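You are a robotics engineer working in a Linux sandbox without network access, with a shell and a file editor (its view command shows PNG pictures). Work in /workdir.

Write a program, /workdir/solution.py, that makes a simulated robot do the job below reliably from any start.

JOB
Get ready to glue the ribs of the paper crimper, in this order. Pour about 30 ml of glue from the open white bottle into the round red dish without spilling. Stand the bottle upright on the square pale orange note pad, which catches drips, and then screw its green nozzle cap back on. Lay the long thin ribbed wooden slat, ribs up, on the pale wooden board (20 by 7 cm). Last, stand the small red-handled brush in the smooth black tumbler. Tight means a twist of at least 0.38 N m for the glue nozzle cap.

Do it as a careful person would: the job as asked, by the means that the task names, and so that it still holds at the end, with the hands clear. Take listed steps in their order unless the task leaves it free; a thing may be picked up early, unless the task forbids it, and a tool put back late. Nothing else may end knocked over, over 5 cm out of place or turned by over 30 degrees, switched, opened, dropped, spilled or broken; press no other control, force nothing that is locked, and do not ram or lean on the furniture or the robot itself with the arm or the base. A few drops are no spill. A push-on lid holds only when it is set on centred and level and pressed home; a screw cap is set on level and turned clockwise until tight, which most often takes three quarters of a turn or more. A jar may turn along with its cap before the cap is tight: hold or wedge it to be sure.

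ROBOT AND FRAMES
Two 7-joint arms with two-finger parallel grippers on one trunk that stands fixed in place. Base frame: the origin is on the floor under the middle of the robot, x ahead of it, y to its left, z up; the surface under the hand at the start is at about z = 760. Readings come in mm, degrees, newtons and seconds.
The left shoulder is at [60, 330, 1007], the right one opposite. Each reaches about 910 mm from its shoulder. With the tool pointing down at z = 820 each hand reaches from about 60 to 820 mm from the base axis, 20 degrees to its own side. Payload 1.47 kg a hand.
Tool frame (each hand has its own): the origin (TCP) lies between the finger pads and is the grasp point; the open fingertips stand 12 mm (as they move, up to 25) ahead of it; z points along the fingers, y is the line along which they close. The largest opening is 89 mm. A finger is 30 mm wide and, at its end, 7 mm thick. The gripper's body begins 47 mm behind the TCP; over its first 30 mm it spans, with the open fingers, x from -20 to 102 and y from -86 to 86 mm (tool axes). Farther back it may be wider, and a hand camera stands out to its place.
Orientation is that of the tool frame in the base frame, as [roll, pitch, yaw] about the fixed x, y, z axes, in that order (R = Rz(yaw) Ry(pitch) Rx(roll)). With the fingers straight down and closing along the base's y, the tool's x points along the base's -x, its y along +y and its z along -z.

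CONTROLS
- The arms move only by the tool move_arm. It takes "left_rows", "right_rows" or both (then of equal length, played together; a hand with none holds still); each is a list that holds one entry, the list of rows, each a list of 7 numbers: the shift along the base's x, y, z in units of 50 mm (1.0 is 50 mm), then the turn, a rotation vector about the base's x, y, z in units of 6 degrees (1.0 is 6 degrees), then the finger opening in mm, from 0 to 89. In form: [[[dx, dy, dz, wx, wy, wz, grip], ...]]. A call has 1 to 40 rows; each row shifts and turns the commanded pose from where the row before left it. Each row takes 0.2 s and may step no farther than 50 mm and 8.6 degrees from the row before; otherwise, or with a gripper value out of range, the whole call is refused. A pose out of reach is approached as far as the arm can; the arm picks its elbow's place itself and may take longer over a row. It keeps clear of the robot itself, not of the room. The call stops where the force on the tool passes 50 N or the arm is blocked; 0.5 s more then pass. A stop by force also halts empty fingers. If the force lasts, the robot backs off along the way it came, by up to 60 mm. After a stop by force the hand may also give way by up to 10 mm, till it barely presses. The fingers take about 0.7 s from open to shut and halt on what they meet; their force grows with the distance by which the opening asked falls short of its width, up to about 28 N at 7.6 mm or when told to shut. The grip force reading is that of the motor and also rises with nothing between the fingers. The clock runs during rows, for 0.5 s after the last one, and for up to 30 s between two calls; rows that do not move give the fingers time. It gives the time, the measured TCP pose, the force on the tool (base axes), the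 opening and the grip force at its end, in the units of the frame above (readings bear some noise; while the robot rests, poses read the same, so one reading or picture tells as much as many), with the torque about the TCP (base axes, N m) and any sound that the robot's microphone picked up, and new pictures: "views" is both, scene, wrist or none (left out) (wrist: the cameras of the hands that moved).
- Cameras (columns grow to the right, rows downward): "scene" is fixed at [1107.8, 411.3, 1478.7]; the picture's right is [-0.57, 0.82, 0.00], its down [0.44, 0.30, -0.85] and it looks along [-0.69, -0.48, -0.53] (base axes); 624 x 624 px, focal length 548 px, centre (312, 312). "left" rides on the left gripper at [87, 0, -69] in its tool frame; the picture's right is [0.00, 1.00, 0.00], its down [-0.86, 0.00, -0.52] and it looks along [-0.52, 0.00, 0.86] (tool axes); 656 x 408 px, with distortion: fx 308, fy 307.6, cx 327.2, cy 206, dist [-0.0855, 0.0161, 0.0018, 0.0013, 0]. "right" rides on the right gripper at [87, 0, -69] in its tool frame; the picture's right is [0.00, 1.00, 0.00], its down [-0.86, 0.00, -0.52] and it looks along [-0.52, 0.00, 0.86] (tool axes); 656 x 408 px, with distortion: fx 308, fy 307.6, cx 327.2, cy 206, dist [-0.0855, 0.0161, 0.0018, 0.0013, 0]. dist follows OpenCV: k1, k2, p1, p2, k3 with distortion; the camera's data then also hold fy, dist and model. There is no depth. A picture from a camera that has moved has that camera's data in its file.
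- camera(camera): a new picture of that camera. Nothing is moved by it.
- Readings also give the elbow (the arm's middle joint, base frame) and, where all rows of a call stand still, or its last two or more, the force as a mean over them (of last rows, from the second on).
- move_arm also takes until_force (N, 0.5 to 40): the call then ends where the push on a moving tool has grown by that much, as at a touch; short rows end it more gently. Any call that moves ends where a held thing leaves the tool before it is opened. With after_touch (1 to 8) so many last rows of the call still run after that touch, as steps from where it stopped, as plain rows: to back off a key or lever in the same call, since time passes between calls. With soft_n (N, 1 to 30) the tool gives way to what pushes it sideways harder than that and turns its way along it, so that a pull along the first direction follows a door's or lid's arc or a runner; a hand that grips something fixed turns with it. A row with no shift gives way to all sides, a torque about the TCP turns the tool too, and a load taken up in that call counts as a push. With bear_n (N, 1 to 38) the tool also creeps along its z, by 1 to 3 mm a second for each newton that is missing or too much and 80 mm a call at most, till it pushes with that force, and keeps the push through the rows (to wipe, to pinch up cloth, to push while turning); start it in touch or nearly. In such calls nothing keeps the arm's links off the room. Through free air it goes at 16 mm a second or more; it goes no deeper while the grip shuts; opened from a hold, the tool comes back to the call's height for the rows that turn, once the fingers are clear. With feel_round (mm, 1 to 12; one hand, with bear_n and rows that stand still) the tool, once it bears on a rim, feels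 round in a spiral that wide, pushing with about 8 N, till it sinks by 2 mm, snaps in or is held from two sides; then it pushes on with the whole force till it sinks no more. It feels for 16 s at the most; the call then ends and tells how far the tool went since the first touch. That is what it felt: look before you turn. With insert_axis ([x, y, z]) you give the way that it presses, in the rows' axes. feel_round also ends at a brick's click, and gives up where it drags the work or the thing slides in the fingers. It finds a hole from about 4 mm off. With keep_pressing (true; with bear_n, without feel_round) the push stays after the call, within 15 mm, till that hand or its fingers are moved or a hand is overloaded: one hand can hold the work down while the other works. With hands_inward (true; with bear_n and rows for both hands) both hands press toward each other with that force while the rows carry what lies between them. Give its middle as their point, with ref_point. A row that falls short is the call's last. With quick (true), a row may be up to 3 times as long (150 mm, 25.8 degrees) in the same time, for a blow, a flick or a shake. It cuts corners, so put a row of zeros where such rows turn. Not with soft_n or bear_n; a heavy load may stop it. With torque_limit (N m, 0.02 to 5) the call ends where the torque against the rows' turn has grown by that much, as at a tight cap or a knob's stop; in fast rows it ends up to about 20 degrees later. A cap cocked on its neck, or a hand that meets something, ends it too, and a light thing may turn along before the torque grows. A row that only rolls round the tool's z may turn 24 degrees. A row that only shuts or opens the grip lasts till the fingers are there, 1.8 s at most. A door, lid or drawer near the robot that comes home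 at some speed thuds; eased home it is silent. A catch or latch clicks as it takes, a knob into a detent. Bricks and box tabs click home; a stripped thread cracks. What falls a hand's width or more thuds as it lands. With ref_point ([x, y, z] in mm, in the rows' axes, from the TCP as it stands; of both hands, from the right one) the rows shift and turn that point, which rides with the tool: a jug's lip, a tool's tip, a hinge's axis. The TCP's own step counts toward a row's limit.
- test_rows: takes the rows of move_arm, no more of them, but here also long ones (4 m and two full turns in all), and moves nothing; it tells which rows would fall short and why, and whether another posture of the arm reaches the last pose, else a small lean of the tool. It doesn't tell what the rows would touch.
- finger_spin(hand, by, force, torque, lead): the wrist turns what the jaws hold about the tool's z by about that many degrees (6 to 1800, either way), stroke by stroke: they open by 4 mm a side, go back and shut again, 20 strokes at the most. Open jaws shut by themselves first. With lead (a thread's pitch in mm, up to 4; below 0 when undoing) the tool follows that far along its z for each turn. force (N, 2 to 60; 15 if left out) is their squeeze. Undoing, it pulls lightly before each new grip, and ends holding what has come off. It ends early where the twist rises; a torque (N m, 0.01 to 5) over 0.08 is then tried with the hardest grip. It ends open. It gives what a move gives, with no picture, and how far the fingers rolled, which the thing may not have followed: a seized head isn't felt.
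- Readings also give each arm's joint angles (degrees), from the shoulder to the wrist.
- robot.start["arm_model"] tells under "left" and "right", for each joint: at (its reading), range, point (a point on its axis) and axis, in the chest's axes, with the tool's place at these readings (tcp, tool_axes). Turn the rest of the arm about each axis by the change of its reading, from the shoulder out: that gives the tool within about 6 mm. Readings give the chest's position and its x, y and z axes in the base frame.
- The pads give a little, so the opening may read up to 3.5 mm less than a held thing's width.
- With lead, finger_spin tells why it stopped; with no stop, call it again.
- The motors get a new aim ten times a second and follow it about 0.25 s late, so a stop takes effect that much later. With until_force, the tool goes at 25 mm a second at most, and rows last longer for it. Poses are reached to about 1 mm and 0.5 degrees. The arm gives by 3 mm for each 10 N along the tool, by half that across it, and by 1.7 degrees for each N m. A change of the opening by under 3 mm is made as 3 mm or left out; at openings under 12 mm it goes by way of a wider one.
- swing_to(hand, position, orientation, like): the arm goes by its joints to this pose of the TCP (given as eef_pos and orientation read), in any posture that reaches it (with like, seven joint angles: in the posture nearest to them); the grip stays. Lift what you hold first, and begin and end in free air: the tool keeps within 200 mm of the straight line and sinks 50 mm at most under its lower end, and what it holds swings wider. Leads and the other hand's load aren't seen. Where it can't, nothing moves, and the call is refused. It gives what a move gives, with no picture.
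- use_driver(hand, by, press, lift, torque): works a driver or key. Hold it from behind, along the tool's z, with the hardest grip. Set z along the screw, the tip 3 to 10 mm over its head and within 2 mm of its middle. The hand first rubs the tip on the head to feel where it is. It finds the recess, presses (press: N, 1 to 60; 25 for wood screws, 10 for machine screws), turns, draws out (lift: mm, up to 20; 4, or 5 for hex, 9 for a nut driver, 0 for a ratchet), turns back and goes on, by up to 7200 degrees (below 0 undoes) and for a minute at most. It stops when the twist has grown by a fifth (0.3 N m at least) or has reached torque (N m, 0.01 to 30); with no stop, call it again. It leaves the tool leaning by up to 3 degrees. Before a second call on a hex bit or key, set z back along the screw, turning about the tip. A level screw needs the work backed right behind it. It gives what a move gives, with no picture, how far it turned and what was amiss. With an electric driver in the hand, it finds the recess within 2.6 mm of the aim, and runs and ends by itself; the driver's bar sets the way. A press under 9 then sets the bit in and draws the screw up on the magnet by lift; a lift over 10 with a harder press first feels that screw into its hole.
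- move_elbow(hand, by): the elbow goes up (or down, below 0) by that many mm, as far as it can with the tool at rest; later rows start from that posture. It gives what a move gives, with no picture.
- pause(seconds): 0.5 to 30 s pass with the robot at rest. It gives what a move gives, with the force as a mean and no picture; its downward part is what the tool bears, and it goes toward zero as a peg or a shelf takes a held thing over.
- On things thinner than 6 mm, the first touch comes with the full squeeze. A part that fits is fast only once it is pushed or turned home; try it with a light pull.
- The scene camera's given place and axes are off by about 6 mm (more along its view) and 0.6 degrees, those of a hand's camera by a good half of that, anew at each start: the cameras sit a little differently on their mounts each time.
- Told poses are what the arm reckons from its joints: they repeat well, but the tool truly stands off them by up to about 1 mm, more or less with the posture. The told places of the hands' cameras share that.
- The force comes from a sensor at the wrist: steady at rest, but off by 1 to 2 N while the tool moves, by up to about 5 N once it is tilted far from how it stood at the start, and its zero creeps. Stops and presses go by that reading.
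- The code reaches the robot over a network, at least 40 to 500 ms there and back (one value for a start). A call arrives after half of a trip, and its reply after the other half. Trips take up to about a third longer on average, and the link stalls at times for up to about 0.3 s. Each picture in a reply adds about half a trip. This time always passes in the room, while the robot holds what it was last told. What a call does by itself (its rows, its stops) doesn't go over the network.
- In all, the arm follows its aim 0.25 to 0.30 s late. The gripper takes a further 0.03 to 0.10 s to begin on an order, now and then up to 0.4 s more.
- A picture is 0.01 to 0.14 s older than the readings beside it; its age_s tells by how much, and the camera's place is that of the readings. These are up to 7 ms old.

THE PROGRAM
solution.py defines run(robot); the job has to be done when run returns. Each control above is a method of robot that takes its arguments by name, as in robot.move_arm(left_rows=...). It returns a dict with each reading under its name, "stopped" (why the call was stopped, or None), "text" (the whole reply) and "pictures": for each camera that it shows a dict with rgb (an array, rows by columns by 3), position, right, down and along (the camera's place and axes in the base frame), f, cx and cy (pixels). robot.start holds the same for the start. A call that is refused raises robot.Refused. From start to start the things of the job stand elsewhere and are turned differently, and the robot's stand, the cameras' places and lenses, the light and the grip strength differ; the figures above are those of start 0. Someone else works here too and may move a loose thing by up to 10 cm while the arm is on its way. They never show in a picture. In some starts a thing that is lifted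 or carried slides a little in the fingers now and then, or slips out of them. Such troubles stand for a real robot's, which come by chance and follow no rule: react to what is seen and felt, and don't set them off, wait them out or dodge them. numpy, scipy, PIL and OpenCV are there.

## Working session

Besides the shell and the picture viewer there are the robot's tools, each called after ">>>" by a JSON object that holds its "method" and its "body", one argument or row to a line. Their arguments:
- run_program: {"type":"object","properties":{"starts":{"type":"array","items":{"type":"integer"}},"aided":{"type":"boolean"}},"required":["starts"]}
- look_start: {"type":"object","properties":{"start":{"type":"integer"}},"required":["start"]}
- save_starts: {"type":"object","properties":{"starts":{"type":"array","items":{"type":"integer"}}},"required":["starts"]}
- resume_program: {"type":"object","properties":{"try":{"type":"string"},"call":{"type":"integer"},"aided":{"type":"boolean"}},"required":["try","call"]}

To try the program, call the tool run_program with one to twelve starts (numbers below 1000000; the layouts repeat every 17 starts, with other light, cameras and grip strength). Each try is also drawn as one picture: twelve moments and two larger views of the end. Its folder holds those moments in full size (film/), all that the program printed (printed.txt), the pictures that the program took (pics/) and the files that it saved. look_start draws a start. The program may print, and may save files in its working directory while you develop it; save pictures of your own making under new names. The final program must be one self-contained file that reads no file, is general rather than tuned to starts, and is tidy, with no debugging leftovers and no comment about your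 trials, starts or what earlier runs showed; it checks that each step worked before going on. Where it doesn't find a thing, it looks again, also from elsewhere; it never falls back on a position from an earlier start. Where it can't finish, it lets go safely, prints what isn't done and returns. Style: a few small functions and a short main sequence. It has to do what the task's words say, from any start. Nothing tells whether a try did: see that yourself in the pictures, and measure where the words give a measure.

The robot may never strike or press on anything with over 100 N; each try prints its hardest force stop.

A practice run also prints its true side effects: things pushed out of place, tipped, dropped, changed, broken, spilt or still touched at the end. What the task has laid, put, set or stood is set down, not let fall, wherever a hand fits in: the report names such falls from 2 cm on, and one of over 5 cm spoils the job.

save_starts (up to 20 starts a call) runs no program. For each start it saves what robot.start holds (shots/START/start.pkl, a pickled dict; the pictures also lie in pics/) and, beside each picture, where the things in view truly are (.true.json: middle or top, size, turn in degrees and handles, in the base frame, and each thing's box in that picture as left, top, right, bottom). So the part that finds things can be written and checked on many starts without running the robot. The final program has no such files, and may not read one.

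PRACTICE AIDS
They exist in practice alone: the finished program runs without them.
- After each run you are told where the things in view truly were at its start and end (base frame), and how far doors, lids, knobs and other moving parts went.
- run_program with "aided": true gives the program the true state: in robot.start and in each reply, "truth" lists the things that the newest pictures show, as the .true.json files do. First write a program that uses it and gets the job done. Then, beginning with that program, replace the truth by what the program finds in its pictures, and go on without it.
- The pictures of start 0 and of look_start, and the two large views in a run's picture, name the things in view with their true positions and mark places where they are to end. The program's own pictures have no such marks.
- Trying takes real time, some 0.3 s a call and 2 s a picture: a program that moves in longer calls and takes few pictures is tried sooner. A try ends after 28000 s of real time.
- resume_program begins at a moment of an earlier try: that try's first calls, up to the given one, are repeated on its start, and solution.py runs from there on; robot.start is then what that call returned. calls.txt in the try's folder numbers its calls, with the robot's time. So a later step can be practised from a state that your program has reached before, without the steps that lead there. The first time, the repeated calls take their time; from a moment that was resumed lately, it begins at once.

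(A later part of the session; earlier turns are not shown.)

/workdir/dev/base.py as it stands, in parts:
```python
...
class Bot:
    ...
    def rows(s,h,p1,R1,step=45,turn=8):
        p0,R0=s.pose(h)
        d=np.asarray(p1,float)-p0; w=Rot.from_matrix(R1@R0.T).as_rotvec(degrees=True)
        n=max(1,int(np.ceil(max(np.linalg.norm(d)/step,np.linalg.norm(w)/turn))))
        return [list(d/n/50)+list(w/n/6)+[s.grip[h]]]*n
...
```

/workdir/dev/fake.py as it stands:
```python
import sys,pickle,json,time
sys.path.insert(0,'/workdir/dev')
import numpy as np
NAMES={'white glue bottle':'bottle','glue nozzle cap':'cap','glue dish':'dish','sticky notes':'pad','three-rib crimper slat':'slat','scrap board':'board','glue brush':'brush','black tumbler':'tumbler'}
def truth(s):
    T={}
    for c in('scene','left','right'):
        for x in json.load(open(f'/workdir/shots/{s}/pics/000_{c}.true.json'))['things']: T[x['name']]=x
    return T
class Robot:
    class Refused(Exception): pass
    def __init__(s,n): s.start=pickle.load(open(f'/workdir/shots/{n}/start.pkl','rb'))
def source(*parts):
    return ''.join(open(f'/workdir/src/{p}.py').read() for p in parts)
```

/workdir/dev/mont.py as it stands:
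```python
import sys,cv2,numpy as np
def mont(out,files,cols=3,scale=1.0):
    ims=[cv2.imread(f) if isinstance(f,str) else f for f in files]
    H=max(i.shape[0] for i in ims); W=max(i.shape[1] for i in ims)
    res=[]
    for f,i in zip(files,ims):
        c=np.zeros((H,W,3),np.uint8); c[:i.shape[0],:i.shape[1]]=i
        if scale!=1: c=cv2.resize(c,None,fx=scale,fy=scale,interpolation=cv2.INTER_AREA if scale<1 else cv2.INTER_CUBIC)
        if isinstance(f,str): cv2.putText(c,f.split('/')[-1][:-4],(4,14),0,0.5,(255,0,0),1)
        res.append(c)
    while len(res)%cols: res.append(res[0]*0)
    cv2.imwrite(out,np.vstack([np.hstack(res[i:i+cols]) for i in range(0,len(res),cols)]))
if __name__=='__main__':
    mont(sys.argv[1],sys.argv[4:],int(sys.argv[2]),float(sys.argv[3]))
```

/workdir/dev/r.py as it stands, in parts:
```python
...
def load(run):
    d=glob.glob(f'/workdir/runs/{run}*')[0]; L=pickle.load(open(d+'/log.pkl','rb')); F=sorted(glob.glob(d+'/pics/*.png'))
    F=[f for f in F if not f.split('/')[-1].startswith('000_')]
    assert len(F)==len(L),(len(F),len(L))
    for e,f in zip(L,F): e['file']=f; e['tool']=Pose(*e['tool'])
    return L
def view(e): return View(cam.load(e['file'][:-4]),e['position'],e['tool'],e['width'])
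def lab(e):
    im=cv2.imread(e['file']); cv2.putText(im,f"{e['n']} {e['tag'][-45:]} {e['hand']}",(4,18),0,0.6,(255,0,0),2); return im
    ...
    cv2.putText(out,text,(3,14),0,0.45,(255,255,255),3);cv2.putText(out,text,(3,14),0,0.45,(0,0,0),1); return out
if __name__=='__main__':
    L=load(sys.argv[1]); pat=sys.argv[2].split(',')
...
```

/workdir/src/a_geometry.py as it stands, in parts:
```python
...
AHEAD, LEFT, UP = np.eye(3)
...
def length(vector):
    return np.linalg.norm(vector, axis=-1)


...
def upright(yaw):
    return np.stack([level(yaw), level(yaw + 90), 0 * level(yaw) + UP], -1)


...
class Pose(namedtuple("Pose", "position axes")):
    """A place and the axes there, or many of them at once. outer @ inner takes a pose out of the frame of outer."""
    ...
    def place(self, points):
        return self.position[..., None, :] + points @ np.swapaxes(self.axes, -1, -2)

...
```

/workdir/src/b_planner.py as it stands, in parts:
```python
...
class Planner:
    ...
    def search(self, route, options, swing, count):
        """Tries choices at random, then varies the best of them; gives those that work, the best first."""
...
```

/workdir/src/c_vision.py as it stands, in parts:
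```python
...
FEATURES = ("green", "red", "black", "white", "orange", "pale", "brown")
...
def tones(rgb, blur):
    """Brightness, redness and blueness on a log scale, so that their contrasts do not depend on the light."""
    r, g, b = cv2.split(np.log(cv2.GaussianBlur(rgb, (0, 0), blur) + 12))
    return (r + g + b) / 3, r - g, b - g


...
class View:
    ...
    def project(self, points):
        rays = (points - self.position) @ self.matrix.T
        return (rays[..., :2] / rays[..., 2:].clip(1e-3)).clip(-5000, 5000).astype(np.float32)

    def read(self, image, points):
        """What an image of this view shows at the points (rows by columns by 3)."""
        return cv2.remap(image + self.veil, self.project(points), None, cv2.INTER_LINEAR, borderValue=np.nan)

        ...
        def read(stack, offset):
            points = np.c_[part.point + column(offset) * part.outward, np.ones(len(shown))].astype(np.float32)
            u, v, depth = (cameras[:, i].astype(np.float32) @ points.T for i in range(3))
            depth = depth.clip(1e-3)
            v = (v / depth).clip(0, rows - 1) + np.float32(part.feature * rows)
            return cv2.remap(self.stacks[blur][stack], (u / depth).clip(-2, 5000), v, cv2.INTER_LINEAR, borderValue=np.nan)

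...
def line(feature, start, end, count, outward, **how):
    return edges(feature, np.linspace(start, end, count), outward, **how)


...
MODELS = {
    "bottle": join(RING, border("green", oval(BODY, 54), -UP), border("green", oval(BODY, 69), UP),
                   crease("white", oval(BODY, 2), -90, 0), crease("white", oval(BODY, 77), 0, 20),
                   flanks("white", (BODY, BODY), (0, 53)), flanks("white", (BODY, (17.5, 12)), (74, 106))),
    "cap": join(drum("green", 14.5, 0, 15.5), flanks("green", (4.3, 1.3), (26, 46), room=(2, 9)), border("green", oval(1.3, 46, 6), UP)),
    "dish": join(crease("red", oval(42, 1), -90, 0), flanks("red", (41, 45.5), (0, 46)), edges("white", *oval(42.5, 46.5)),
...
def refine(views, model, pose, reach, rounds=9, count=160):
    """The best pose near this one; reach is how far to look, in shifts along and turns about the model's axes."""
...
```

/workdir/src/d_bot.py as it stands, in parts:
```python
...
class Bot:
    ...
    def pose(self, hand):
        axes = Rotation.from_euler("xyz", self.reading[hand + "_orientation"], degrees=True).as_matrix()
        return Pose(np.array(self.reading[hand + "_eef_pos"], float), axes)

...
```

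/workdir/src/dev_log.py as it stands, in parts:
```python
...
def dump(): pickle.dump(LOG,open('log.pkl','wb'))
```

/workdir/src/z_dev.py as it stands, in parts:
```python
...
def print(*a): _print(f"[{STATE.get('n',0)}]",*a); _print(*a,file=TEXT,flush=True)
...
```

```bash
cd /workdir && grep -v "find [pbdtc]\|stroke/\|REFUSED" runs/013_start107/log.txt | cut -c1-210 | sed -n '/lay_slat/,$p' | head -70; sed -n 20,28p runs/013_start108/calls.txt | cut -c1-250
```

```text
[ 99 t= 191.3] lay_slat/take/swing plan 5.2 left {'side': 0, 'along': 50, 'lean': 0, 'end': 0, 'slide': 0, 'height': 150} [22.0, 28.0, 2.0, 72.0, -1.0, 80.0, 114.0]
[101 t= 195.9] lay_slat/take/seize/watch slat score 0.53/74 moved [0.5, 2.4, 0.0] [0.0, 0.0, 0.0] err [-0.6, 1.0, 0.5] yaw 0 tilt 0/0
[103 t= 198.6] lay_slat/take/seize/watch slat score 0.68/74 moved [0.1, -0.5, 0.0] [0.0, 0.0, 0.0] err [-0.1, 1.1, 0.5] yaw 0 tilt 0/0
[105 t= 200.4] lay_slat/take/seize/watch slat score 0.70/74 moved [-0.3, 0.2, 0.0] [0.0, 0.0, -0.0] err [-0.3, 0.7, 0.5] yaw 0 tilt 0/0
[107 t= 202.3] lay_slat/take/seize/watch slat score 0.68/74 moved [2.1, 0.3, 0.0] [0.0, 0.0, 0.0] err [-0.6, 2.8, 0.5] yaw 0 tilt 0/0
[110 t= 207.8] lay_slat/take/seize/touch_down/move left [700.5, 90.1, 783.0] [-179.9, -0.1, 90.5] F [0.2, -0.3, 0.1] T [0.04, 0.02, 0.0] w 36.0 the force on the tool changed by
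[111 t= 209.3] lay_slat/take/seize/jaws left [700.4, 90.3, 783.7] [-179.9, -0.1, 90.5] F [-0.1, -0.4, 1.3] T [0.05, 0.04, -0.01] w 19.6 
[113 t= 211.4] lay_slat/take/regard slat score 0.67/55 moved [-2.9, -0.6, -2.2] [0.0, 0.0, 0.0] err [-0.6, 0.1, -2.8] yaw 0 tilt 0/0
[113 t= 211.4] lay_slat/take/regard slat score 0.68/61 moved [0.1, -0.6, -4.6] [0.0, -6.0, 0.0] err [-0.5, 2.9, -5.2] yaw 0 tilt 5/0
[115 t= 214.8] lay_slat/regard slat score 0.70/55 moved [-1.5, 0.4, -5.3] [0.0, 0.0, 0.0] err [0.5, -1.4, -3.6] yaw -0 tilt 0/2
[115 t= 214.8] lay_slat/regard slat score 0.71/63 moved [2.1, 0.2, -5.5] [0.0, -7.0, 0.0] err [1.1, 1.8, -3.8] yaw -0 tilt 7/2
[116 t= 214.8] lay_slat/watch board score 0.24/48 moved [-0.9, 13.4, 0.0] [0.0, 0.0, -1.0] err [-10.4, 1.3, 0.0] yaw -1 tilt 0/0
Beginning again: the board is not where it was.
[120 t= 220.8] survey/go_to/swing plan 7.2 right {'heading': -10} [58.0, -25.0, -24.0, 135.0, -40.0, 52.0, 65.0]
[125 t= 230.8] survey/park/go_to/swing/begin right [337.3, -482.7, 1097.4] [179.7, -3.1, 0.4] F [0.5, -1.8, -0.5] T [0.2, 0.08, 0.02] w 88.8 the held thing left the tool; th heard: thud
[126 t= 232.1] survey bottle score 0.33/108 moved [0.0, -0.0, 0.0] [0.0, 0.0, -0.0] err [2.3, 0.9, -0.0] yaw -7 tilt 0/0
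[126 t= 232.1] lay_slat/take plan 1.6 left {'side': 0, 'along': -20, 'lean': 0, 'end': 0, 'slide': -10, 'height': 60} [40.0, 34.0, 2.0, 64.0, -1.0, 83.0, 127.0]
Beginning again: the slat has slipped out.
[150 t= 274.1] find slat score 0.16/156 [807.0, 141.0, 760.0] -260.0 err [270.7, 276.1, -11.5] yaw 1 tilt 0/180
[150 t= 274.1] find slat score 0.07/373 [554.0, -106.0, 772.0] -261.0 err [18.1, 28.9, 0.5] yaw 0 tilt 0/180
[150 t= 274.1] survey bottle score 0.30/348 moved [0.0, 0.1, 0.0] [0.0, 0.0, 4.0] err [1.3, -0.3, 0.0] yaw -0 tilt 0/0
[150 t= 274.1] lay_slat/take/swing plan 5.1 left {'side': 180, 'along': 40, 'lean': 0, 'end': 0, 'slide': 0, 'height': 150} [24.0, 29.0, -1.0, 71.0, 0.0, 80.0, -66.0]
[152 t= 294.9] lay_slat/take/seize/watch slat score -0.05/56 moved [-2.1, -3.6, 0.0] [0.0, 0.0, 0.0] err [168.0, 173.7, -11.5] yaw -9 tilt 0/180
Beginning again: the slat is not where it was.
[173 t= 325.3] find slat score 0.15/149 [804.0, 150.0, 760.0] -260.0 err [268.3, 284.7, -11.5] yaw 1 tilt 0/180
[173 t= 325.3] find slat score 0.08/327 [485.0, -196.0, 772.0] 85.0 err [-51.4, -60.8, 0.5] yaw -14 tilt 0/180
[173 t= 325.3] survey bottle score 0.29/334 moved [0.1, -0.0, 0.0] [0.0, 0.0, 2.0] err [1.2, -0.2, -0.0] yaw -4 tilt 0/0
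[173 t= 325.3] lay_slat/take/swing plan 4.7 left {'side': 0, 'along': 50, 'lean': 0, 'end': 0, 'slide': 0, 'height': 150} [53.0, 34.0, -46.0, 72.0, 24.0, 83.0, 100.0]
[175 t= 349.9] lay_slat/take/seize/watch slat score -0.00/74 moved [-0.3, -2.3, 0.0] [0.0, 0.0, 0.0] err [166.8, 175.6, -11.5] yaw -8 tilt 0/180
Beginning again: the slat is not where it was.
Not done: lay the slat on the board; stand the brush in the tumbler
20 48.0 s camera
21 49.1 s move_arm
22 49.4 s camera
23 50.7 s move_arm
24 52.7 s move_arm
25 54.4 s move_arm
26 55.4 s move_arm
27 56.3 s move_arm
28 57.3 s move_arm
```

```bash
cd /workdir && grep -l "left the tool\|slipped" runs/*/printed.txt runs/*/log.txt; grep -h -B6 "left the tool" runs/012*/printed.txt | cut -c1-220; for s in 102 103 104 105; do echo == $s; grep "Beginning\|Putting\|Not done\|Done" runs/012_start$s/printed.txt | cut -c1-150; done
```

```text
runs/008_start0/printed.txt
runs/012_start105/printed.txt
runs/013_start107/printed.txt
runs/013_start105/log.txt
runs/013_start107/log.txt
runs/013_start108/log.txt
[109 t= 195.2] lay_slat/take/seize/watch slat score 0.72/55 moved [-2.0, -0.1, 0.0] [0.0, 0.0, 0.0] err [0.1, 0.1, 0.5] yaw 0 tilt 0/0
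[111 t= 196.6] lay_slat/take/seize/watch slat score 0.71/55 moved [0.6, 0.1, 0.0] [0.0, 0.0, 0.0] err [0.1, 0.7, 0.5] yaw 0 tilt 0/0
[113 t= 197.9] lay_slat/take/seize/watch slat score 0.72/55 moved [0.0, 0.2, 0.0] [0.0, 0.0, -0.0] err [-0.0, 0.7, 0.5] yaw 0 tilt 0/0
[116 t= 202.1] lay_slat/take/seize/touch_down/move right [725.9, -323.1, 785.8] [179.7, -6.1, 80.2] F [-0.3, -0.2, 1.0] T [0.02, 0.0, -0.01] w 35.8 stopped in row 6 (right hand): the force on the tool changed by as much 
[118 t= 204.0] lay_slat/take/seize/jaws right [725.8, -323.2, 788.2] [179.7, -6.1, 80.2] F [-0.2, -0.2, 0.0] T [0.03, -0.03, -0.01] w 19.2 
[120 t= 205.0] lay_slat/take/regard slat score 0.61/52 moved [1.9, -0.0, 0.3] [0.0, -0.0, -0.0] err [0.3, 2.1, 1.0] yaw 0 tilt 0/0
[121 t= 208.6] lay_slat/move right [654.5, -293.9, 838.4] [180.0, -6.0, -26.8] F [-0.2, -0.2, 0.0] T [0.01, -0.01, 0.01] w 0.0 stopped in row 14 (right hand): the held thing left the tool; the commanded pose is now th
== 102
Beginning again: the fingers did not close on the slat.
Beginning again: the fingers did not close on the slat.
Beginning again: the fingers did not close on the slat.
Beginning again: the fingers did not close on the slat.
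Beginning again: the fingers did not close on the slat.
Beginning again: the fingers did not close on the slat.
Beginning again: the fingers did not close on the slat.
Beginning again: the fingers did not close on the slat.
Beginning again: the fingers did not close on the slat.
Beginning again: the fingers did not close on the slat.
Beginning again: the fingers did not close on the slat.
Beginning again: the fingers did not close on the slat.
Beginning again: the fingers did not close on the slat.
Beginning again: the fingers did not close on the slat.
Not done: lay the slat on the board; stand the brush in the tumbler
== 103
Beginning again: the fingers did not close on the slat.
Beginning again: the fingers did not close on the slat.
Beginning again: the fingers did not close on the slat.
Beginning again: the fingers did not close on the slat.
Beginning again: the fingers did not close on the slat.
Beginning again: the fingers did not close on the slat.
Beginning again: the fingers did not close on the slat.
Beginning again: the fingers did not close on the slat.
Beginning again: the fingers did not close on the slat.
Beginning again: the fingers did not close on the slat.
Beginning again: the fingers did not close on the slat.
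Beginning again: the fingers did not close on the slat.
Beginning again: the fingers did not close on the slat.
Beginning again: the fingers did not close on the slat.
Not done: lay the slat on the board; stand the brush in the tumbler
== 104
Beginning again: the fingers did not close on the slat.
Beginning again: the fingers did not close on the slat.
Beginning again: the fingers did not close on the slat.
Beginning again: the fingers did not close on the slat.
Beginning again: the fingers did not close on the slat.
Beginning again: the fingers did not close on the slat.
Beginning again: the fingers did not close on the slat.
Beginning again: the fingers did not close on the slat.
Beginning again: the fingers did not close on the slat.
Beginning again: the fingers did not close on the slat.
Beginning again: the fingers did not close on the slat.
Beginning again: the fingers did not close on the slat.
Beginning again: the fingers did not close on the slat.
Beginning again: the fingers did not close on the slat.
Not done: lay the slat on the board; stand the brush in the tumbler
== 105
Beginning again: the right hand has lost what it held.
Beginning again: the slat is not where it was.
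Beginning again: the slat is not where it was.
Beginning again: the slat is not where it was.
Beginning again: the slat is not where it was.
Beginning again: the slat is not where it was.
Beginning again: the slat is not where it was.
Beginning again: the slat is not where it was.
Beginning again: the slat is not where it was.
Beginning again: the slat is not where it was.
Beginning again: the slat is not where it was.
Beginning again: the slat is not where it was.
Beginning again: the slat is not where it was.
Beginning again: the slat is not where it was.
Not done: lay the slat on the board; stand the brush in the tumbler
```

```bash
cd /workdir && grep -H "regard [a-z]* score" runs/01[0-3]*/printed.txt runs/013*/log.txt | awk 'NR%2==1' | sed 's/runs\///; s/printed.txt://; s/log.txt://' | cut -c1-170 | grep -v "slat" | awk '{print}' | python3 -c "
import sys,re
for l in sys.stdin:
    m=re.search(r'moved \[([^\]]*)\]',l)
    if m and max(abs(float(x)) for x in m.group(1).split(','))>2.5: print(l.strip())
"; grep -H "regard slat score" runs/01[0-3]*/printed.txt runs/013*/log.txt | awk 'NR%2==1' | sed 's/runs\///; s/printed.txt://; s/log.txt://' | cut -c1-170
```

```text
012_start102/[ 26 t=  74.1] stand_bottle/take/regard bottle score 0.38/65 moved [3.3, 0.0, 0.4] [-0.0, -2.0, -0.0] err [-0.2, 0.8, 0.8] yaw -9 tilt 2/0
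012_start104/[ 26 t=  60.9] stand_bottle/take/regard bottle score 0.37/64 moved [-0.3, 0.0, 3.9] [0.0, -0.0, -0.0] err [-0.5, 0.8, 3.5] yaw -31 tilt 0/0
012_start105/[ 26 t=  60.3] stand_bottle/take/regard bottle score 0.42/70 moved [4.8, 0.0, 0.2] [-0.0, -2.0, 0.0] err [0.7, -1.2, -0.3] yaw 2 tilt 2/0
012_start105/[ 71 t= 125.6] screw_cap/set_cap_on/sight_cap/regard cap score 0.50/50 moved [-2.6, -0.0, -2.2] [-0.0, -1.0, 0.0] err [-1.1, -0.9, 0.7] yaw -0 tilt 1/1
013_start105/[ 26 t=  47.8] stand_bottle/take/regard bottle score 0.47/70 moved [-2.9, 0.6, -1.0] [-0.0, 1.0, 0.0] err [-0.3, -1.0, -1.0] yaw 3 tilt 1/0
013_start107/[ 30 t=  65.1] stand_bottle/regard bottle score 0.44/67 moved [4.6, 0.1, 0.6] [0.0, -3.0, -0.0] err [-1.4, 1.3, 0.5] yaw -2 tilt 3/0
013_start108/[124 t= 224.7] screw_cap/set_cap_on/regard cap score 0.55/34 moved [0.8, 0.2, 6.9] [-0.0, 0.0, -0.0] err [0.4, -0.3, 0.8] yaw 0 tilt 0/1
013_start109/[ 30 t=  55.4] stand_bottle/regard bottle score 0.45/67 moved [-5.0, 0.3, -1.3] [0.0, 3.0, 0.0] err [0.9, -0.5, 0.1] yaw -3 tilt 3/0
013_start110/[ 26 t=  51.1] stand_bottle/take/regard bottle score 0.44/68 moved [4.9, -0.4, -0.4] [-0.0, -3.0, -0.0] err [0.5, 0.1, -1.0] yaw 7 tilt 2/0
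013_start110/[ 30 t=  59.2] stand_bottle/regard bottle score 0.41/66 moved [0.8, 0.2, 3.0] [-0.0, -1.0, -0.0] err [-1.1, -1.6, 2.4] yaw 7 tilt 1/0
012_start105/[120 t= 205.0] lay_slat/take/regard slat score 0.61/52 moved [1.9, -0.0, 0.3] [0.0, -0.0, -0.0] err [0.3, 2.1, 1.0] yaw 0 tilt 0/0
013_start105/[132 t= 215.0] lay_slat/take/regard slat score 0.63/58 moved [-2.4, -0.2, 0.1] [-0.0, -1.0, -0.0] err [-0.8, -1.6, 0.1] yaw 0 tilt 1/0
013_start105/[134 t= 217.0] lay_slat/regard slat score 0.61/58 moved [-1.6, -0.0, 1.1] [-0.0, -1.0, 0.0] err [-0.6, -2.6, -0.9] yaw -0 tilt 1/0
013_start105/[158 t= 249.1] lay_slat/take/regard slat score 0.63/58 moved [-0.2, -0.0, 1.1] [-0.0, -1.0, 0.0] err [-0.4, -3.6, -1.6] yaw -0 tilt 1/0
013_start105/[160 t= 250.2] lay_slat/regard slat score 0.60/58 moved [0.3, -0.1, 1.1] [-0.0, -1.0, 0.0] err [-0.1, -3.0, -1.8] yaw 0 tilt 1/0
013_start105/[167 t= 256.7] unload/put_back/take/regard slat score 0.59/58 moved [0.5, 0.2, 0.6] [-0.0, -0.0, -0.0] err [-0.0, -3.1, -2.2] yaw 0 tilt 1/0
013_start106/[130 t= 213.5] lay_slat/take/regard slat score 0.66/64 moved [-0.1, 0.2, -5.3] [0.0, 0.0, 0.0] err [-0.0, 0.4, -6.2] yaw -0 tilt 0/0
013_start106/[132 t= 215.3] lay_slat/regard slat score 0.65/64 moved [-0.0, 0.0, 0.9] [-0.0, 1.0, 0.0] err [1.1, 0.4, -5.1] yaw -1 tilt 1/0
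013_start106/[152 t= 259.4] lay_slat/take/regard slat score 0.60/64 moved [0.2, -0.2, -1.1] [-0.0, 1.0, -0.0] err [1.4, 0.9, -3.4] yaw 0 tilt 1/0
013_start106/[154 t= 260.4] lay_slat/regard slat score 0.64/64 moved [-2.5, 0.1, 0.9] [-0.0, 2.0, -0.0] err [0.5, 0.2, -2.4] yaw -1 tilt 2/0
013_start106/[161 t= 267.4] unload/put_back/take/regard slat score 0.59/62 moved [0.3, 0.1, 3.6] [-0.0, 2.0, -0.0] err [1.1, 1.0, -1.7] yaw -0 tilt 1/0
013_start106/[197 t= 332.8] lay_slat/take/regard slat score 0.57/58 moved [-2.7, 0.3, -4.6] [-0.0, 3.0, -0.0] err [0.8, -2.1, -3.9] yaw 0 tilt 3/0
013_start106/[199 t= 334.7] lay_slat/regard slat score 0.52/60 moved [1.3, 0.0, -3.4] [-0.0, 2.0, 0.0] err [-0.3, -0.8, -7.5] yaw 0 tilt 2/0
013_start106/[206 t= 340.9] unload/put_back/take/regard slat score 0.60/60 moved [4.8, -0.1, -0.7] [-0.0, 2.0, -0.0] err [1.5, 3.8, -5.5] yaw 0 tilt 2/0
013_start107/[113 t= 211.4] lay_slat/take/regard slat score 0.68/61 moved [0.1, -0.6, -4.6] [0.0, -6.0, 0.0] err [-0.5, 2.9, -5.2] yaw 0 tilt 5/0
013_start107/[115 t= 214.8] lay_slat/regard slat score 0.71/63 moved [2.1, 0.2, -5.5] [0.0, -7.0, 0.0] err [1.1, 1.8, -3.8] yaw -0 tilt 7/2
013_start109/[133 t= 221.9] lay_slat/take/regard slat score 0.50/43 moved [-4.5, 0.3, 1.0] [-0.0, -2.0, -0.0] err [-5.9, -1.7, 0.4] yaw -1 tilt 2/3
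013_start109/[135 t= 224.9] lay_slat/regard slat score 0.50/43 moved [-3.6, -0.1, 2.1] [-0.0, -2.0, 0.0] err [0.2, -8.9, -0.1] yaw 0 tilt 2/2
013_start109/[153 t= 263.6] lay_slat/take/regard slat score 0.53/43 moved [-2.5, -0.0, 2.2] [-0.0, -2.0, 0.0] err [1.1, -8.1, 0.1] yaw -1 tilt 2/2
013_start109/[155 t= 269.8] lay_slat/regard slat score 0.56/43 moved [-0.1, 0.1, -1.0] [0.0, 0.0, -0.0] err [-0.4, 9.6, -5.6] yaw -0 tilt 1/3
013_start109/[173 t= 296.9] lay_slat/take/regard slat score 0.58/43 moved [1.1, -0.1, 0.2] [0.0, 1.0, 0.0] err [-0.4, 5.8, -3.5] yaw -0 tilt 1/2
013_start109/[175 t= 298.0] lay_slat/regard slat score 0.58/43 moved [0.6, -0.0, 0.1] [0.0, 1.0, -0.0] err [-0.2, 5.9, -3.7] yaw -1 tilt 0/2
013_start110/[113 t= 184.5] lay_slat/take/regard slat score 0.65/55 moved [0.8, -0.3, 0.1] [0.0, 1.0, -0.0] err [-0.4, 2.0, 0.5] yaw 0 tilt 1/0
013_start110/[115 t= 186.9] lay_slat/regard slat score 0.54/58 moved [-0.2, 0.0, -2.7] [-0.0, -1.0, -0.0] err [-4.2, 1.9, -6.0] yaw -0 tilt 1/0
013_start110/[135 t= 229.3] lay_slat/take/regard slat score 0.56/58 moved [-0.6, 0.2, 2.8] [0.0, 1.0, 0.0] err [-3.0, 2.6, -1.5] yaw 1 tilt 1/0
013_start110/[137 t= 230.4] lay_slat/regard slat score 0.55/58 moved [0.3, -0.1, 1.3] [-0.0, 1.0, 0.0] err [-3.8, 2.3, -2.1] yaw 1 tilt 2/0
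013_start110/[144 t= 236.9] unload/put_back/take/regard slat score 0.50/61 moved [-0.2, -0.1, 1.1] [-0.0, 4.0, -0.0] err [-2.7, 2.1, -2.7] yaw 1 tilt 4/0
013_start110/[180 t= 303.6] lay_slat/take/regard slat score 0.54/56 moved [2.8, 0.1, -1.8] [0.0, -0.0, 0.0] err [-2.2, -1.4, -1.5] yaw -0 tilt 0/0
013_start110/[182 t= 305.6] lay_slat/regard slat score 0.47/58 moved [1.6, 0.3, -3.1] [-0.0, 1.0, 0.0] err [-3.4, 0.8, -7.4] yaw -0 tilt 1/1
013_start110/[206 t= 351.6] unload/put_back/take/regard slat score 0.51/58 moved [1.1, -0.6, 3.0] [-0.0, -1.0, -0.0] err [-3.8, 2.4, -1.3] yaw -0 tilt 1/1
```

```bash
cd /workdir && grep -H "set_cap_on" runs/013*/log.txt | sed 's/runs\/013_start//; s/log.txt://; s/screw_cap\///' | awk '!/regard/ || (++k%2==1)' | cut -c1-220; grep -h "left the tool" -B3 runs/008_start0/printed.txt | cut -c1-250; grep -H "stroke/move" runs/013*/log.txt | sed 's/runs\/013_start//; s/log.txt://; s/screw_cap\/tighten\///' | cut -c1-170
```

```text
105/[ 67 t= 105.1] set_cap_on/regard cap score 0.53/35 moved [0.3, 0.0, 1.7] [0.0, 0.0, 0.0] err [0.8, 1.1, 1.5] yaw 0 tilt 0/1
105/[ 67 t= 105.1] set_cap_on bottle score 0.53/48 moved [1.5, 1.1, 0.0] [0.0, 0.0, 0.0] err [-0.7, -0.1, 0.0] yaw 1 tilt 0/0
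105/[ 69 t= 106.4] set_cap_on/regard cap score 0.50/35 moved [-0.1, 0.0, -0.1] [0.0, 0.0, 0.0] err [-0.2, 0.7, 1.0] yaw 0 tilt 0/1
105/[ 69 t= 106.4] set_cap_on bottle score 0.52/48 moved [-0.2, 0.5, 0.0] [0.0, 0.0, 0.0] err [-1.2, 0.0, 0.0] yaw 1 tilt 0/0
105/[ 71 t= 109.8] set_cap_on/move right [455.3, 166.7, 911.3] [179.8, -0.1, 57.9] F [-0.3, -0.8, 0.7] T [0.16, -0.1, 0.02] w 29.1 the force on the tool changed by
106/[ 67 t= 106.5] set_cap_on/regard cap score 0.54/34 moved [1.1, 0.5, 0.9] [0.0, 0.0, 0.0] err [0.4, 0.5, 1.0] yaw -0 tilt 0/1
106/[ 67 t= 106.5] set_cap_on bottle score 0.53/48 moved [-0.8, -0.6, 0.0] [0.0, 0.0, 0.0] err [-0.5, -0.9, 0.0] yaw -1 tilt 0/0
106/[ 69 t= 107.7] set_cap_on/regard cap score 0.51/34 moved [0.1, 0.3, 0.0] [0.0, 0.0, 0.0] err [0.5, 0.2, 0.7] yaw 0 tilt 0/1
106/[ 69 t= 107.7] set_cap_on bottle score 0.52/48 moved [-0.1, -0.4, 0.0] [0.0, 0.0, 0.0] err [-0.3, -1.3, 0.0] yaw -1 tilt 0/0
106/[ 71 t= 111.9] set_cap_on/move right [344.1, 131.5, 913.0] [-180.0, 0.3, 46.9] F [0.0, 0.1, 0.4] T [0.09, 0.04, 0.01] w 29.2 the force on the tool changed by
107/[ 67 t= 126.7] set_cap_on/regard cap score 0.56/35 moved [-0.4, 0.4, 0.0] [0.0, 0.0, 0.0] err [-0.5, -0.1, -1.8] yaw -0 tilt 0/1
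107/[ 67 t= 126.7] set_cap_on bottle score 0.48/48 moved [-2.0, 1.2, 0.0] [0.0, 0.0, 0.0] err [-0.1, -0.1, 0.0] yaw 0 tilt 0/0
107/[ 69 t= 128.5] set_cap_on/regard cap score 0.55/35 moved [0.1, 0.1, -0.2] [0.0, 0.0, 0.0] err [-0.6, -0.1, -0.8] yaw 0 tilt 0/0
107/[ 69 t= 128.5] set_cap_on bottle score 0.49/48 moved [-0.3, -0.3, 0.0] [0.0, 0.0, 0.0] err [0.2, -0.4, 0.0] yaw 0 tilt 0/0
107/[ 71 t= 133.0] set_cap_on/move left [460.2, 36.2, 912.9] [-179.6, 0.0, -77.9] F [0.0, 0.1, 0.4] T [0.03, 0.13, 0.0] w 29.1 the force on the tool changed by
108/[124 t= 224.7] set_cap_on/regard cap score 0.55/34 moved [1.1, 0.3, 7.2] [0.0, 0.0, 0.0] err [0.6, -0.2, 1.1] yaw 0 tilt 0/1
108/[124 t= 224.7] set_cap_on bottle score 0.50/48 moved [-3.4, -1.6, 0.0] [0.0, 0.0, 0.0] err [-0.3, -1.7, 0.0] yaw -2 tilt 0/0
108/[126 t= 226.4] set_cap_on/regard cap score 0.52/34 moved [0.2, 0.6, 0.5] [0.0, 0.0, 0.0] err [0.7, -0.3, 1.6] yaw 0 tilt 0/1
108/[126 t= 226.4] set_cap_on bottle score 0.49/48 moved [0.3, 0.1, 0.0] [0.0, 0.0, 0.0] err [-0.2, -1.5, 0.0] yaw -2 tilt 0/0
108/[128 t= 229.4] set_cap_on/move right [254.0, -23.5, 915.3] [-179.7, -0.1, 45.5] F [-0.1, -0.1, -0.4] T [0.01, -0.06, 0.0] w 29.1 the force on the tool changed by
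108/[129 t= 247.4] set_cap_on/move right [248.8, -22.7, 906.0] [179.7, -0.2, 45.3] F [5.8, -4.6, 9.0] T [-0.2, -0.27, 0.0] w 29.1  the right tool went since the first touch: [-5.6, -0.2, 0.1]
109/[ 67 t= 107.7] set_cap_on/regard cap score 0.37/34 moved [1.1, -0.8, 0.1] [0.0, 0.0, 0.0] err [0.5, -0.7, 1.7] yaw 0 tilt 0/1
109/[ 67 t= 107.7] set_cap_on bottle score 0.52/48 moved [-0.4, 0.3, 0.0] [0.0, 0.0, 0.0] err [-0.7, 0.1, 0.0] yaw 3 tilt 0/0
109/[ 69 t= 108.8] set_cap_on/regard cap score 0.33/34 moved [1.1, -1.1, 1.4] [0.0, 0.0, 0.0] err [2.5, -1.7, 3.2] yaw 0 tilt 0/1
109/[ 69 t= 108.8] set_cap_on bottle score 0.52/48 moved [-0.0, 0.1, 0.0] [0.0, 0.0, 0.0] err [-0.7, -0.0, 0.0] yaw 3 tilt 0/0
109/[ 71 t= 110.9] set_cap_on/move right [367.8, -64.2, 921.3] [-179.8, 0.3, -21.2] F [-0.5, 0.1, 0.4] T [-0.01, -0.06, 0.0] w 29.2 the force on the tool changed by
109/[ 72 t= 117.3] set_cap_on/move right [370.3, -62.0, 908.4] [179.9, -0.2, -21.2] F [0.5, 0.0, 0.5] T [-0.06, -0.02, -0.01] w 29.2 it sank and bears again, or is held from two sides; the commanded pose is now the measu
110/[ 67 t= 109.7] set_cap_on/regard cap score 0.56/35 moved [0.4, -0.2, 0.3] [0.0, 0.0, 0.0] err [-0.1, -0.1, 0.8] yaw -0 tilt 0/0
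110/[ 67 t= 109.7] set_cap_on bottle score 0.49/48 moved [2.1, -0.3, 0.0] [0.0, 0.0, 0.0] err [0.1, -0.5, 0.0] yaw 3 tilt 0/0
110/[ 69 t= 110.9] set_cap_on/regard cap score 0.55/35 moved [0.3, -0.1, 0.2] [0.0, 0.0, 0.0] err [0.8, -0.2, 1.8] yaw 0 tilt 0/0
110/[ 69 t= 110.9] set_cap_on bottle score 0.46/48 moved [0.6, -0.6, 0.0] [0.0, 0.0, 0.0] err [0.6, 0.2, 0.0] yaw 3 tilt 0/0
110/[ 71 t= 114.6] set_cap_on/move left [305.9, 94.2, 912.7] [179.9, -0.1, -85.0] F [-0.4, -1.1, 0.8] T [-0.11, 0.0, 0.01] w 29.2 the force on the tool changed by
[281 t= 244.0] screw_cap/tighten/jaws left [420.7, 125.2, 917.2] [179.7, -1.6, -111.1] F [0.2, 0.5, 0.0] T [-0.07, 0.02, 0.01] w 40.5  heard: thud
[282 t= 247.1] screw_cap/tighten/move left [423.9, 125.4, 919.6] [180.0, -2.1, -21.4] F [0.6, 0.6, 0.2] T [-0.1, 0.08, 0.01] w 40.5 
[283 t= 248.5] screw_cap/tighten/jaws left [424.0, 125.4, 920.6] [180.0, -2.1, -21.3] F [0.3, 0.7, 3.4] T [-0.03, 0.12, 0.0] w 0.0 
[284 t= 249.6] screw_cap/tighten/move left [423.4, 124.3, 920.7] [-180.0, -2.0, -25.8] F [0.6, 0.6, 1.0] T [-0.05, 0.09, 0.0] w 0.0 stopped in row 3 (left hand): the held thing left the tool; the commanded pose is now the 
[285 t= 250.8] screw_cap/tighten/jaws left [423.4, 124.4, 920.6] [-180.0, -2.0, -25.9] F [0.5, 0.3, 0.0] T [-0.05, 0.07, 0.01] w 40.1 
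[286 t= 251.8] screw_cap/tighten/move left [422.9, 124.8, 919.5] [180.0, -2.0, -21.1] F [0.0, 0.7, 0.2] T [-0.11, 0.0, 0.0] w 40.1 
[287 t= 253.2] screw_cap/tighten/jaws left [423.2, 125.2, 920.4] [180.0, -2.0, -21.1] F [0.4, 0.7, 2.9] T [0.01, 0.11, 0.0] w 0.0 
[288 t= 255.4] screw_cap/tighten/move left [422.4, 123.7, 920.8] [179.6, -1.9, -34.1] F [0.6, 0.3, 1.0] T [0.02, 0.12, 0.01] w 0.0 stopped in row 9 (left hand): the held thing left the tool; the commanded pose is now the 
105/[ 75 t= 118.3] stroke/move right [457.0, 168.6, 909.7] [-179.7, 0.0, 12.7] F [-0.1, -0.7, 4.7] T [0.17, 0.07, 0.02] w 29.1 
105/[ 79 t= 128.5] stroke/move right [456.6, 167.8, 906.6] [-179.9, -0.3, 12.6] F [3.0, -0.2, 5.3] T [-0.12, -0.07, 0.02] w 29.4 
105/[ 83 t= 139.0] stroke/move right [455.9, 168.3, 907.9] [-179.8, -0.3, 24.5] F [0.7, 0.3, 0.9] T [0.05, 0.01, -0.19] w 29.1 the torque grew by the amount as
105/[ 87 t= 145.1] stroke/move right [456.0, 167.5, 911.2] [-179.9, -0.1, 100.8] F [-0.9, 0.2, 0.4] T [0.02, 0.01, -0.18] w 29.1 the torque grew by the amount as
106/[ 75 t= 120.6] stroke/move right [343.9, 132.8, 910.7] [-179.9, -0.3, 2.4] F [-0.3, -1.3, 5.0] T [0.0, 0.01, 0.03] w 29.2 
106/[ 79 t= 130.5] stroke/move right [344.0, 132.1, 907.7] [-179.6, 0.1, 2.2] F [-2.3, 0.8, 5.1] T [-0.05, 0.05, 0.03] w 29.6 
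106/[ 83 t= 140.5] stroke/move right [345.3, 131.8, 908.2] [-179.8, 0.0, 11.1] F [-1.5, 0.6, 0.5] T [0.0, -0.04, -0.18] w 29.2 the torque grew by the amount as
106/[ 87 t= 146.7] stroke/move right [345.4, 132.3, 911.3] [179.7, -0.1, 90.1] F [0.6, 0.2, 0.6] T [0.05, -0.08, -0.06] w 29.2 the torque grew by the amount as
107/[ 75 t= 142.7] stroke/move left [461.0, 36.1, 910.1] [179.9, -0.2, -123.4] F [-2.7, 0.7, 5.3] T [0.11, 0.12, 0.03] w 29.1 
107/[ 79 t= 154.4] stroke/move left [460.5, 36.3, 907.5] [179.8, 0.1, -123.0] F [-1.8, 1.2, 5.4] T [0.17, 0.2, 0.02] w 29.6 
107/[ 83 t= 165.5] stroke/move left [460.7, 36.8, 908.3] [-180.0, 0.0, -113.9] F [-0.8, 0.2, 0.3] T [0.05, 0.09, -0.21] w 29.1 the torque grew by the amount as
107/[ 87 t= 172.8] stroke/move left [460.8, 36.6, 911.5] [180.0, 0.0, -35.4] F [-0.2, 0.6, 0.3] T [0.04, 0.06, -0.17] w 29.1 the torque grew by the amount as
109/[ 76 t= 125.8] stroke/move right [371.9, -65.7, 911.2] [179.8, 0.1, -65.9] F [-1.5, -0.6, 4.6] T [-0.06, 0.05, 0.02] w 29.2 
109/[ 80 t= 135.8] stroke/move right [372.0, -66.2, 908.6] [180.0, -0.2, -65.7] F [-1.7, -2.1, 4.7] T [-0.11, -0.03, 0.01] w 29.5 
109/[ 84 t= 145.9] stroke/move right [372.1, -66.0, 908.0] [179.8, 0.1, -56.6] F [-0.6, -0.1, 0.4] T [-0.02, -0.04, -0.04] w 29.2 the torque grew by the amount as
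109/[ 88 t= 152.3] stroke/move right [371.1, -65.6, 911.4] [-179.8, -0.2, 22.5] F [-0.1, 0.4, 0.0] T [0.04, -0.11, -0.12] w 29.2 the torque grew by the amount as
110/[ 75 t= 123.1] stroke/move left [306.2, 92.3, 910.1] [180.0, -0.2, -129.6] F [-2.5, 0.4, 4.4] T [-0.11, 0.04, 0.04] w 29.6 
110/[ 79 t= 133.7] stroke/move left [307.4, 93.7, 908.7] [-179.9, -0.2, -129.8] F [-4.6, -2.3, 5.4] T [-0.19, 0.3, 0.04] w 29.2 
110/[ 83 t= 144.7] stroke/move left [307.5, 93.6, 909.0] [-179.8, -0.4, -119.0] F [-1.1, -0.2, 1.1] T [-0.09, 0.07, -0.02] w 29.6 the torque grew by the amount as
110/[ 87 t= 151.4] stroke/move left [308.0, 92.9, 911.9] [-179.9, -0.1, -45.4] F [-1.0, 0.1, 0.6] T [-0.02, -0.04, 0.0] w 29.2 the torque grew by the amount as
```

```bash
cd /workdir/dev && export OMP_NUM_THREADS=1 OPENBLAS_NUM_THREADS=1 && python - <<'E'
from r import *
ims=[]
for run,ns in (('013_start108',(66,90,126,157)),('013_start107',(116,152)),('013_start106',(133,)),('013_start110',(116,)),('013_start109',(136,))):
    ims+=[lab(e) for e in load(run) if e['n'] in ns]
mont('/workdir/my/m.png',ims,3,0.75)
E
```

```text
(no output)
```

View /workdir/my/m.png

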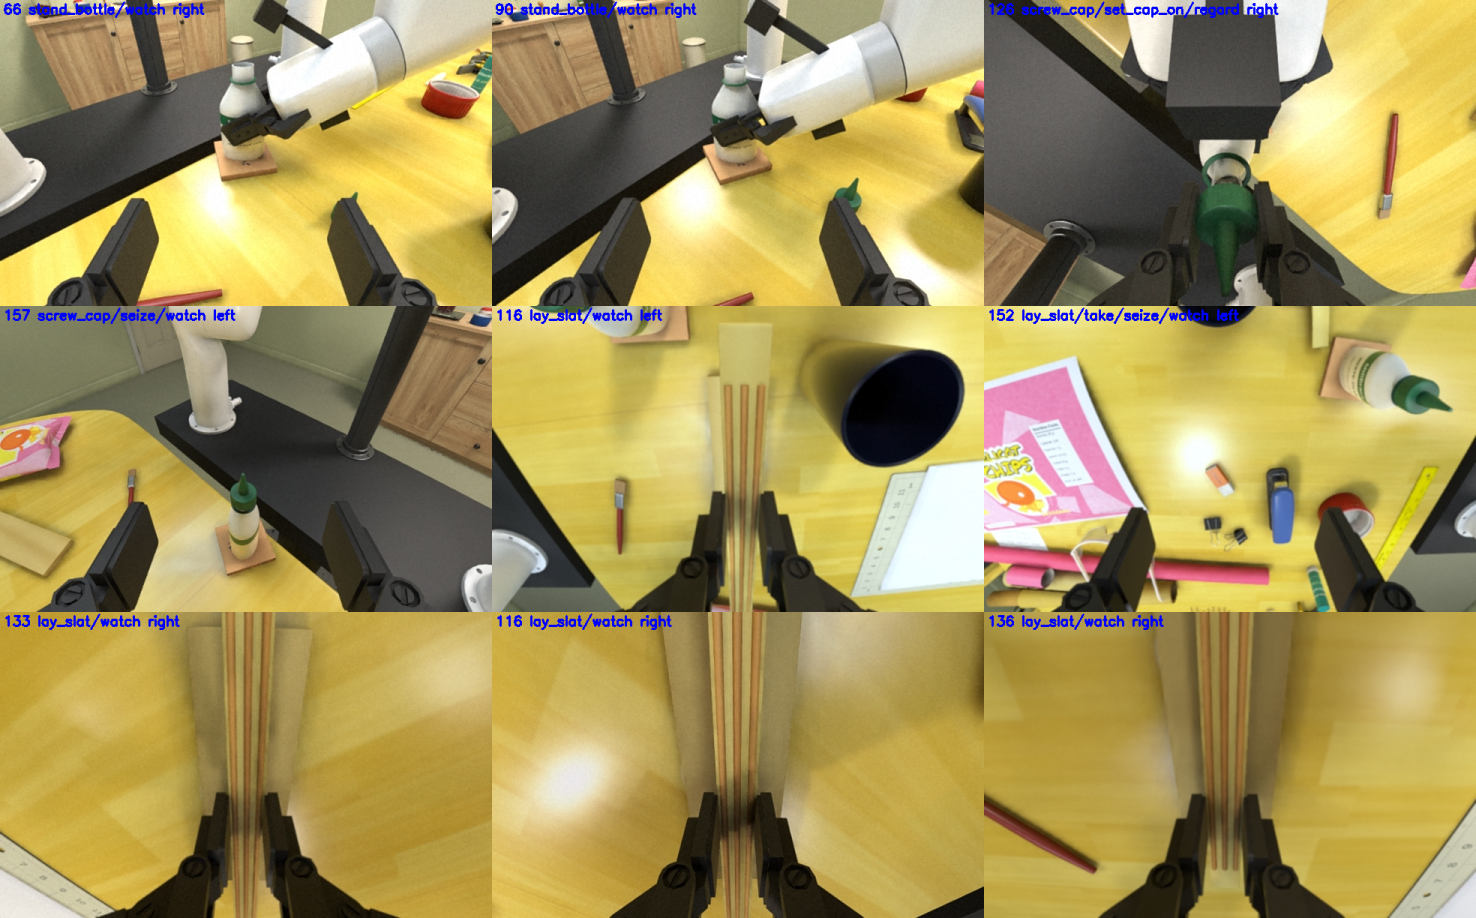

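```bash
cd /workdir/dev && export OMP_NUM_THREADS=1 OPENBLAS_NUM_THREADS=1 && cat > w1.py <<'E'
from r import *
import matplotlib; matplotlib.use('Agg'); import matplotlib.pyplot as plt
CENTRE={'bottle':63,'cap':23,'dish':23,'pad':5,'slat':2.5,'board':6,'brush':5,'tumbler':62.5}
def true(e,n):
    t=e['truth'][n]; return Pose(np.array(t['centre'],float)-CENTRE[n]*UP,upright(t['yaw']))
def sample(v,model,pose,feature):
    eye=pose.axes.T@(v.position-pose.position); s=((eye-model.point)*model.front).sum(1)>0; b=((eye-model.point)*model.back).sum(1)>0
    k=(s!=b)&(model.feature==FEATURES.index(feature)); d=1+1.2*length(eye)/v.focal
    T=tones(v.rgb,0.7)
    out=[np.array([v.read(t,pose.place(model.point[k]+sg*d*model.outward[k])[None])[0] for t in T]).T for sg in(-1,1)] if k.any() else [np.zeros((0,3))]*2
    ok=np.isfinite(out[0]+out[1]).all(1); return out[0][ok],out[1][ok]
if __name__=='__main__':
    D={}
    for run in range(105,111):
        for e in load(f'013_start{run}'):
            v=None
            for n,f in (('pad','orange'),('board','pale'),('bottle','white')):
                w=any(x[0]==n for x in e['fits']) and e['tag'].endswith('watch')
                if not(w or e['tag']=='survey') or n in e['held'] or n not in e['truth']: continue
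                v=v or view(e); p=true(e,n)
                if not w and (abs(v.project(p.position)-[358,234])>[300,190]).any(): continue
                if not w: p=refine([v],MODELS[n],p,(3,3,0,0,0,1),5).pose
                D.setdefault((n,w),[]).append(sample(v,MODELS[n],p,f))
    pickle.dump(D,open('/tmp/D.pkl','wb'))
    fig,ax=plt.subplots(3,4,figsize=(18,12))
    for i,n in enumerate(('pad','board','bottle')):
        for w,c in((False,'c'),(True,'r')):
            I,O=(np.vstack(x) for x in zip(*D[n,w])); d=I-O
            for a,(x,y,t) in zip(ax[i],((d[:,2],d[:,0],'dblue,dlight'),(d[:,2],d[:,1],'dblue,dred'),(I[:,2],I[:,1],'blue,red'),(I[:,2],I[:,0],'blue,light'))):
                a.plot(x,y,c+'.',ms=2); a.set_title(n+' '+t); a.grid(True)
    plt.tight_layout(); plt.savefig('/workdir/my/m.png',dpi=80)
E
time python w1.py
```

```text
Traceback (most recent call last):
  File "/workdir/dev/w1.py", line 2, in <module>
    import matplotlib; matplotlib.use('Agg'); import matplotlib.pyplot as plt
    ^^^^^^^^^^^^^^^^^
ModuleNotFoundError: No module named 'matplotlib'

real	0m0.407s
user	0m0.358s
sys	0m0.033s
```

View /workdir/my/m.png

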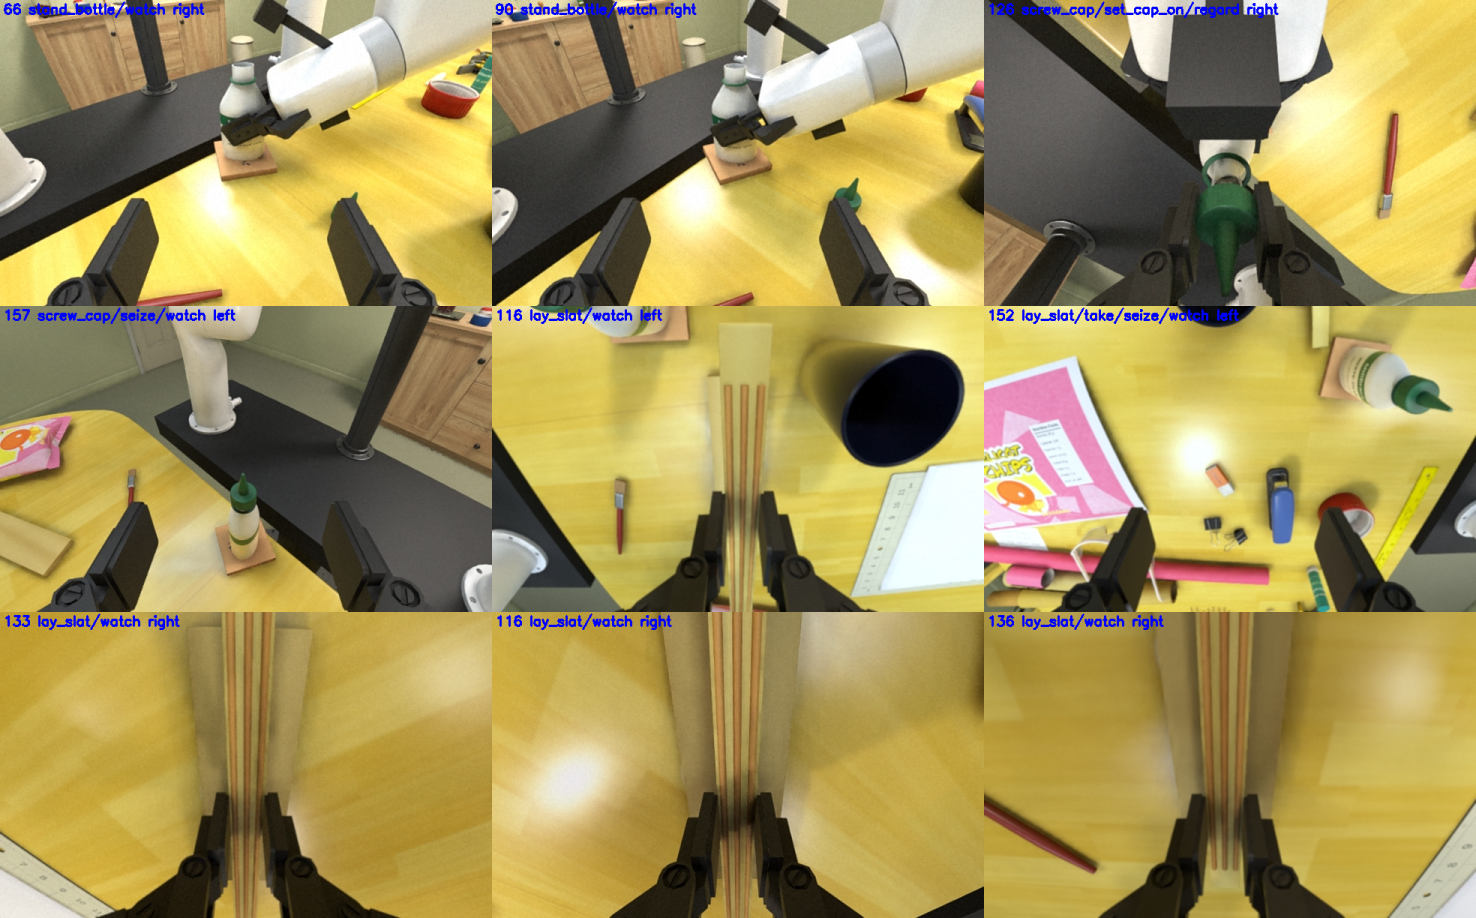

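```bash
cd /workdir/dev && export OMP_NUM_THREADS=1 OPENBLAS_NUM_THREADS=1 && cat > plot.py <<'E'
import numpy as np,cv2
def scatter(sets,xr,yr,title,S=380):
    im=np.full((S,S,3),255,np.uint8); X=lambda x:((np.asarray(x)-xr[0])/(xr[1]-xr[0])*S).astype(int); Y=lambda y:(S-(np.asarray(y)-yr[0])/(yr[1]-yr[0])*S).astype(int)
    for t in np.arange(-10,10,0.2 if xr[1]-xr[0]<2.5 else 0.5):
        cv2.line(im,(int(X(t)),0),(int(X(t)),S),(0,0,0) if abs(t)<1e-6 else (215,215,215)); cv2.putText(im,f'{t:.1f}',(int(X(t)),S-3),0,0.33,(0,0,0))
    for t in np.arange(-10,10,0.2 if yr[1]-yr[0]<2.5 else 0.5):
        cv2.line(im,(0,int(Y(t))),(S,int(Y(t))),(0,0,0) if abs(t)<1e-6 else (215,215,215)); cv2.putText(im,f'{t:.1f}',(0,int(Y(t))),0,0.33,(0,0,0))
    for x,y,c in sets:
        for a,b in zip(X(x),Y(y)): cv2.circle(im,(int(a),int(b)),1,c,-1)
    cv2.putText(im,title,(40,14),0,0.5,(0,0,0)); cv2.rectangle(im,(0,0),(S-1,S-1),(0,0,0)); return im
E
python - <<'E'
s=open('w1.py').read().replace("import matplotlib; matplotlib.use('Agg'); import matplotlib.pyplot as plt","from plot import scatter")
s=s[:s.index("    fig,ax")]+'''    rows=[]
    for n in ('pad','board','bottle'):
        P=[[np.vstack(x) for x in zip(*D[n,w])] for w in (False,True)]; C=[(220,160,0),(0,0,255)]
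        f=lambda g,xr,yr,t: scatter([(*g(I,O),c) for (I,O),c in zip(P,C)],xr,yr,n+' '+t)
        rows.append(np.hstack([f(lambda I,O:((I-O)[:,2],(I-O)[:,0]),(-.6,.8),(-.8,1.6),'dblue,dlight'),f(lambda I,O:((I-O)[:,2],(I-O)[:,1]),(-.6,.8),(-.4,.4),'dblue,dred'),
          f(lambda I,O:(I[:,2],I[:,1]),(-1.1,.3),(-.3,.6),'blue,red'),f(lambda I,O:(I[:,2],I[:,0]),(-1.1,.3),(3.4,5.7),'blue,light')]))
    cv2.imwrite('/workdir/my/m.png',np.vstack(rows))
'''
open('w1.py','w').write(s)
E
time python w1.py
```

```text
real	0m11.023s
user	0m9.923s
sys	0m1.644s
```

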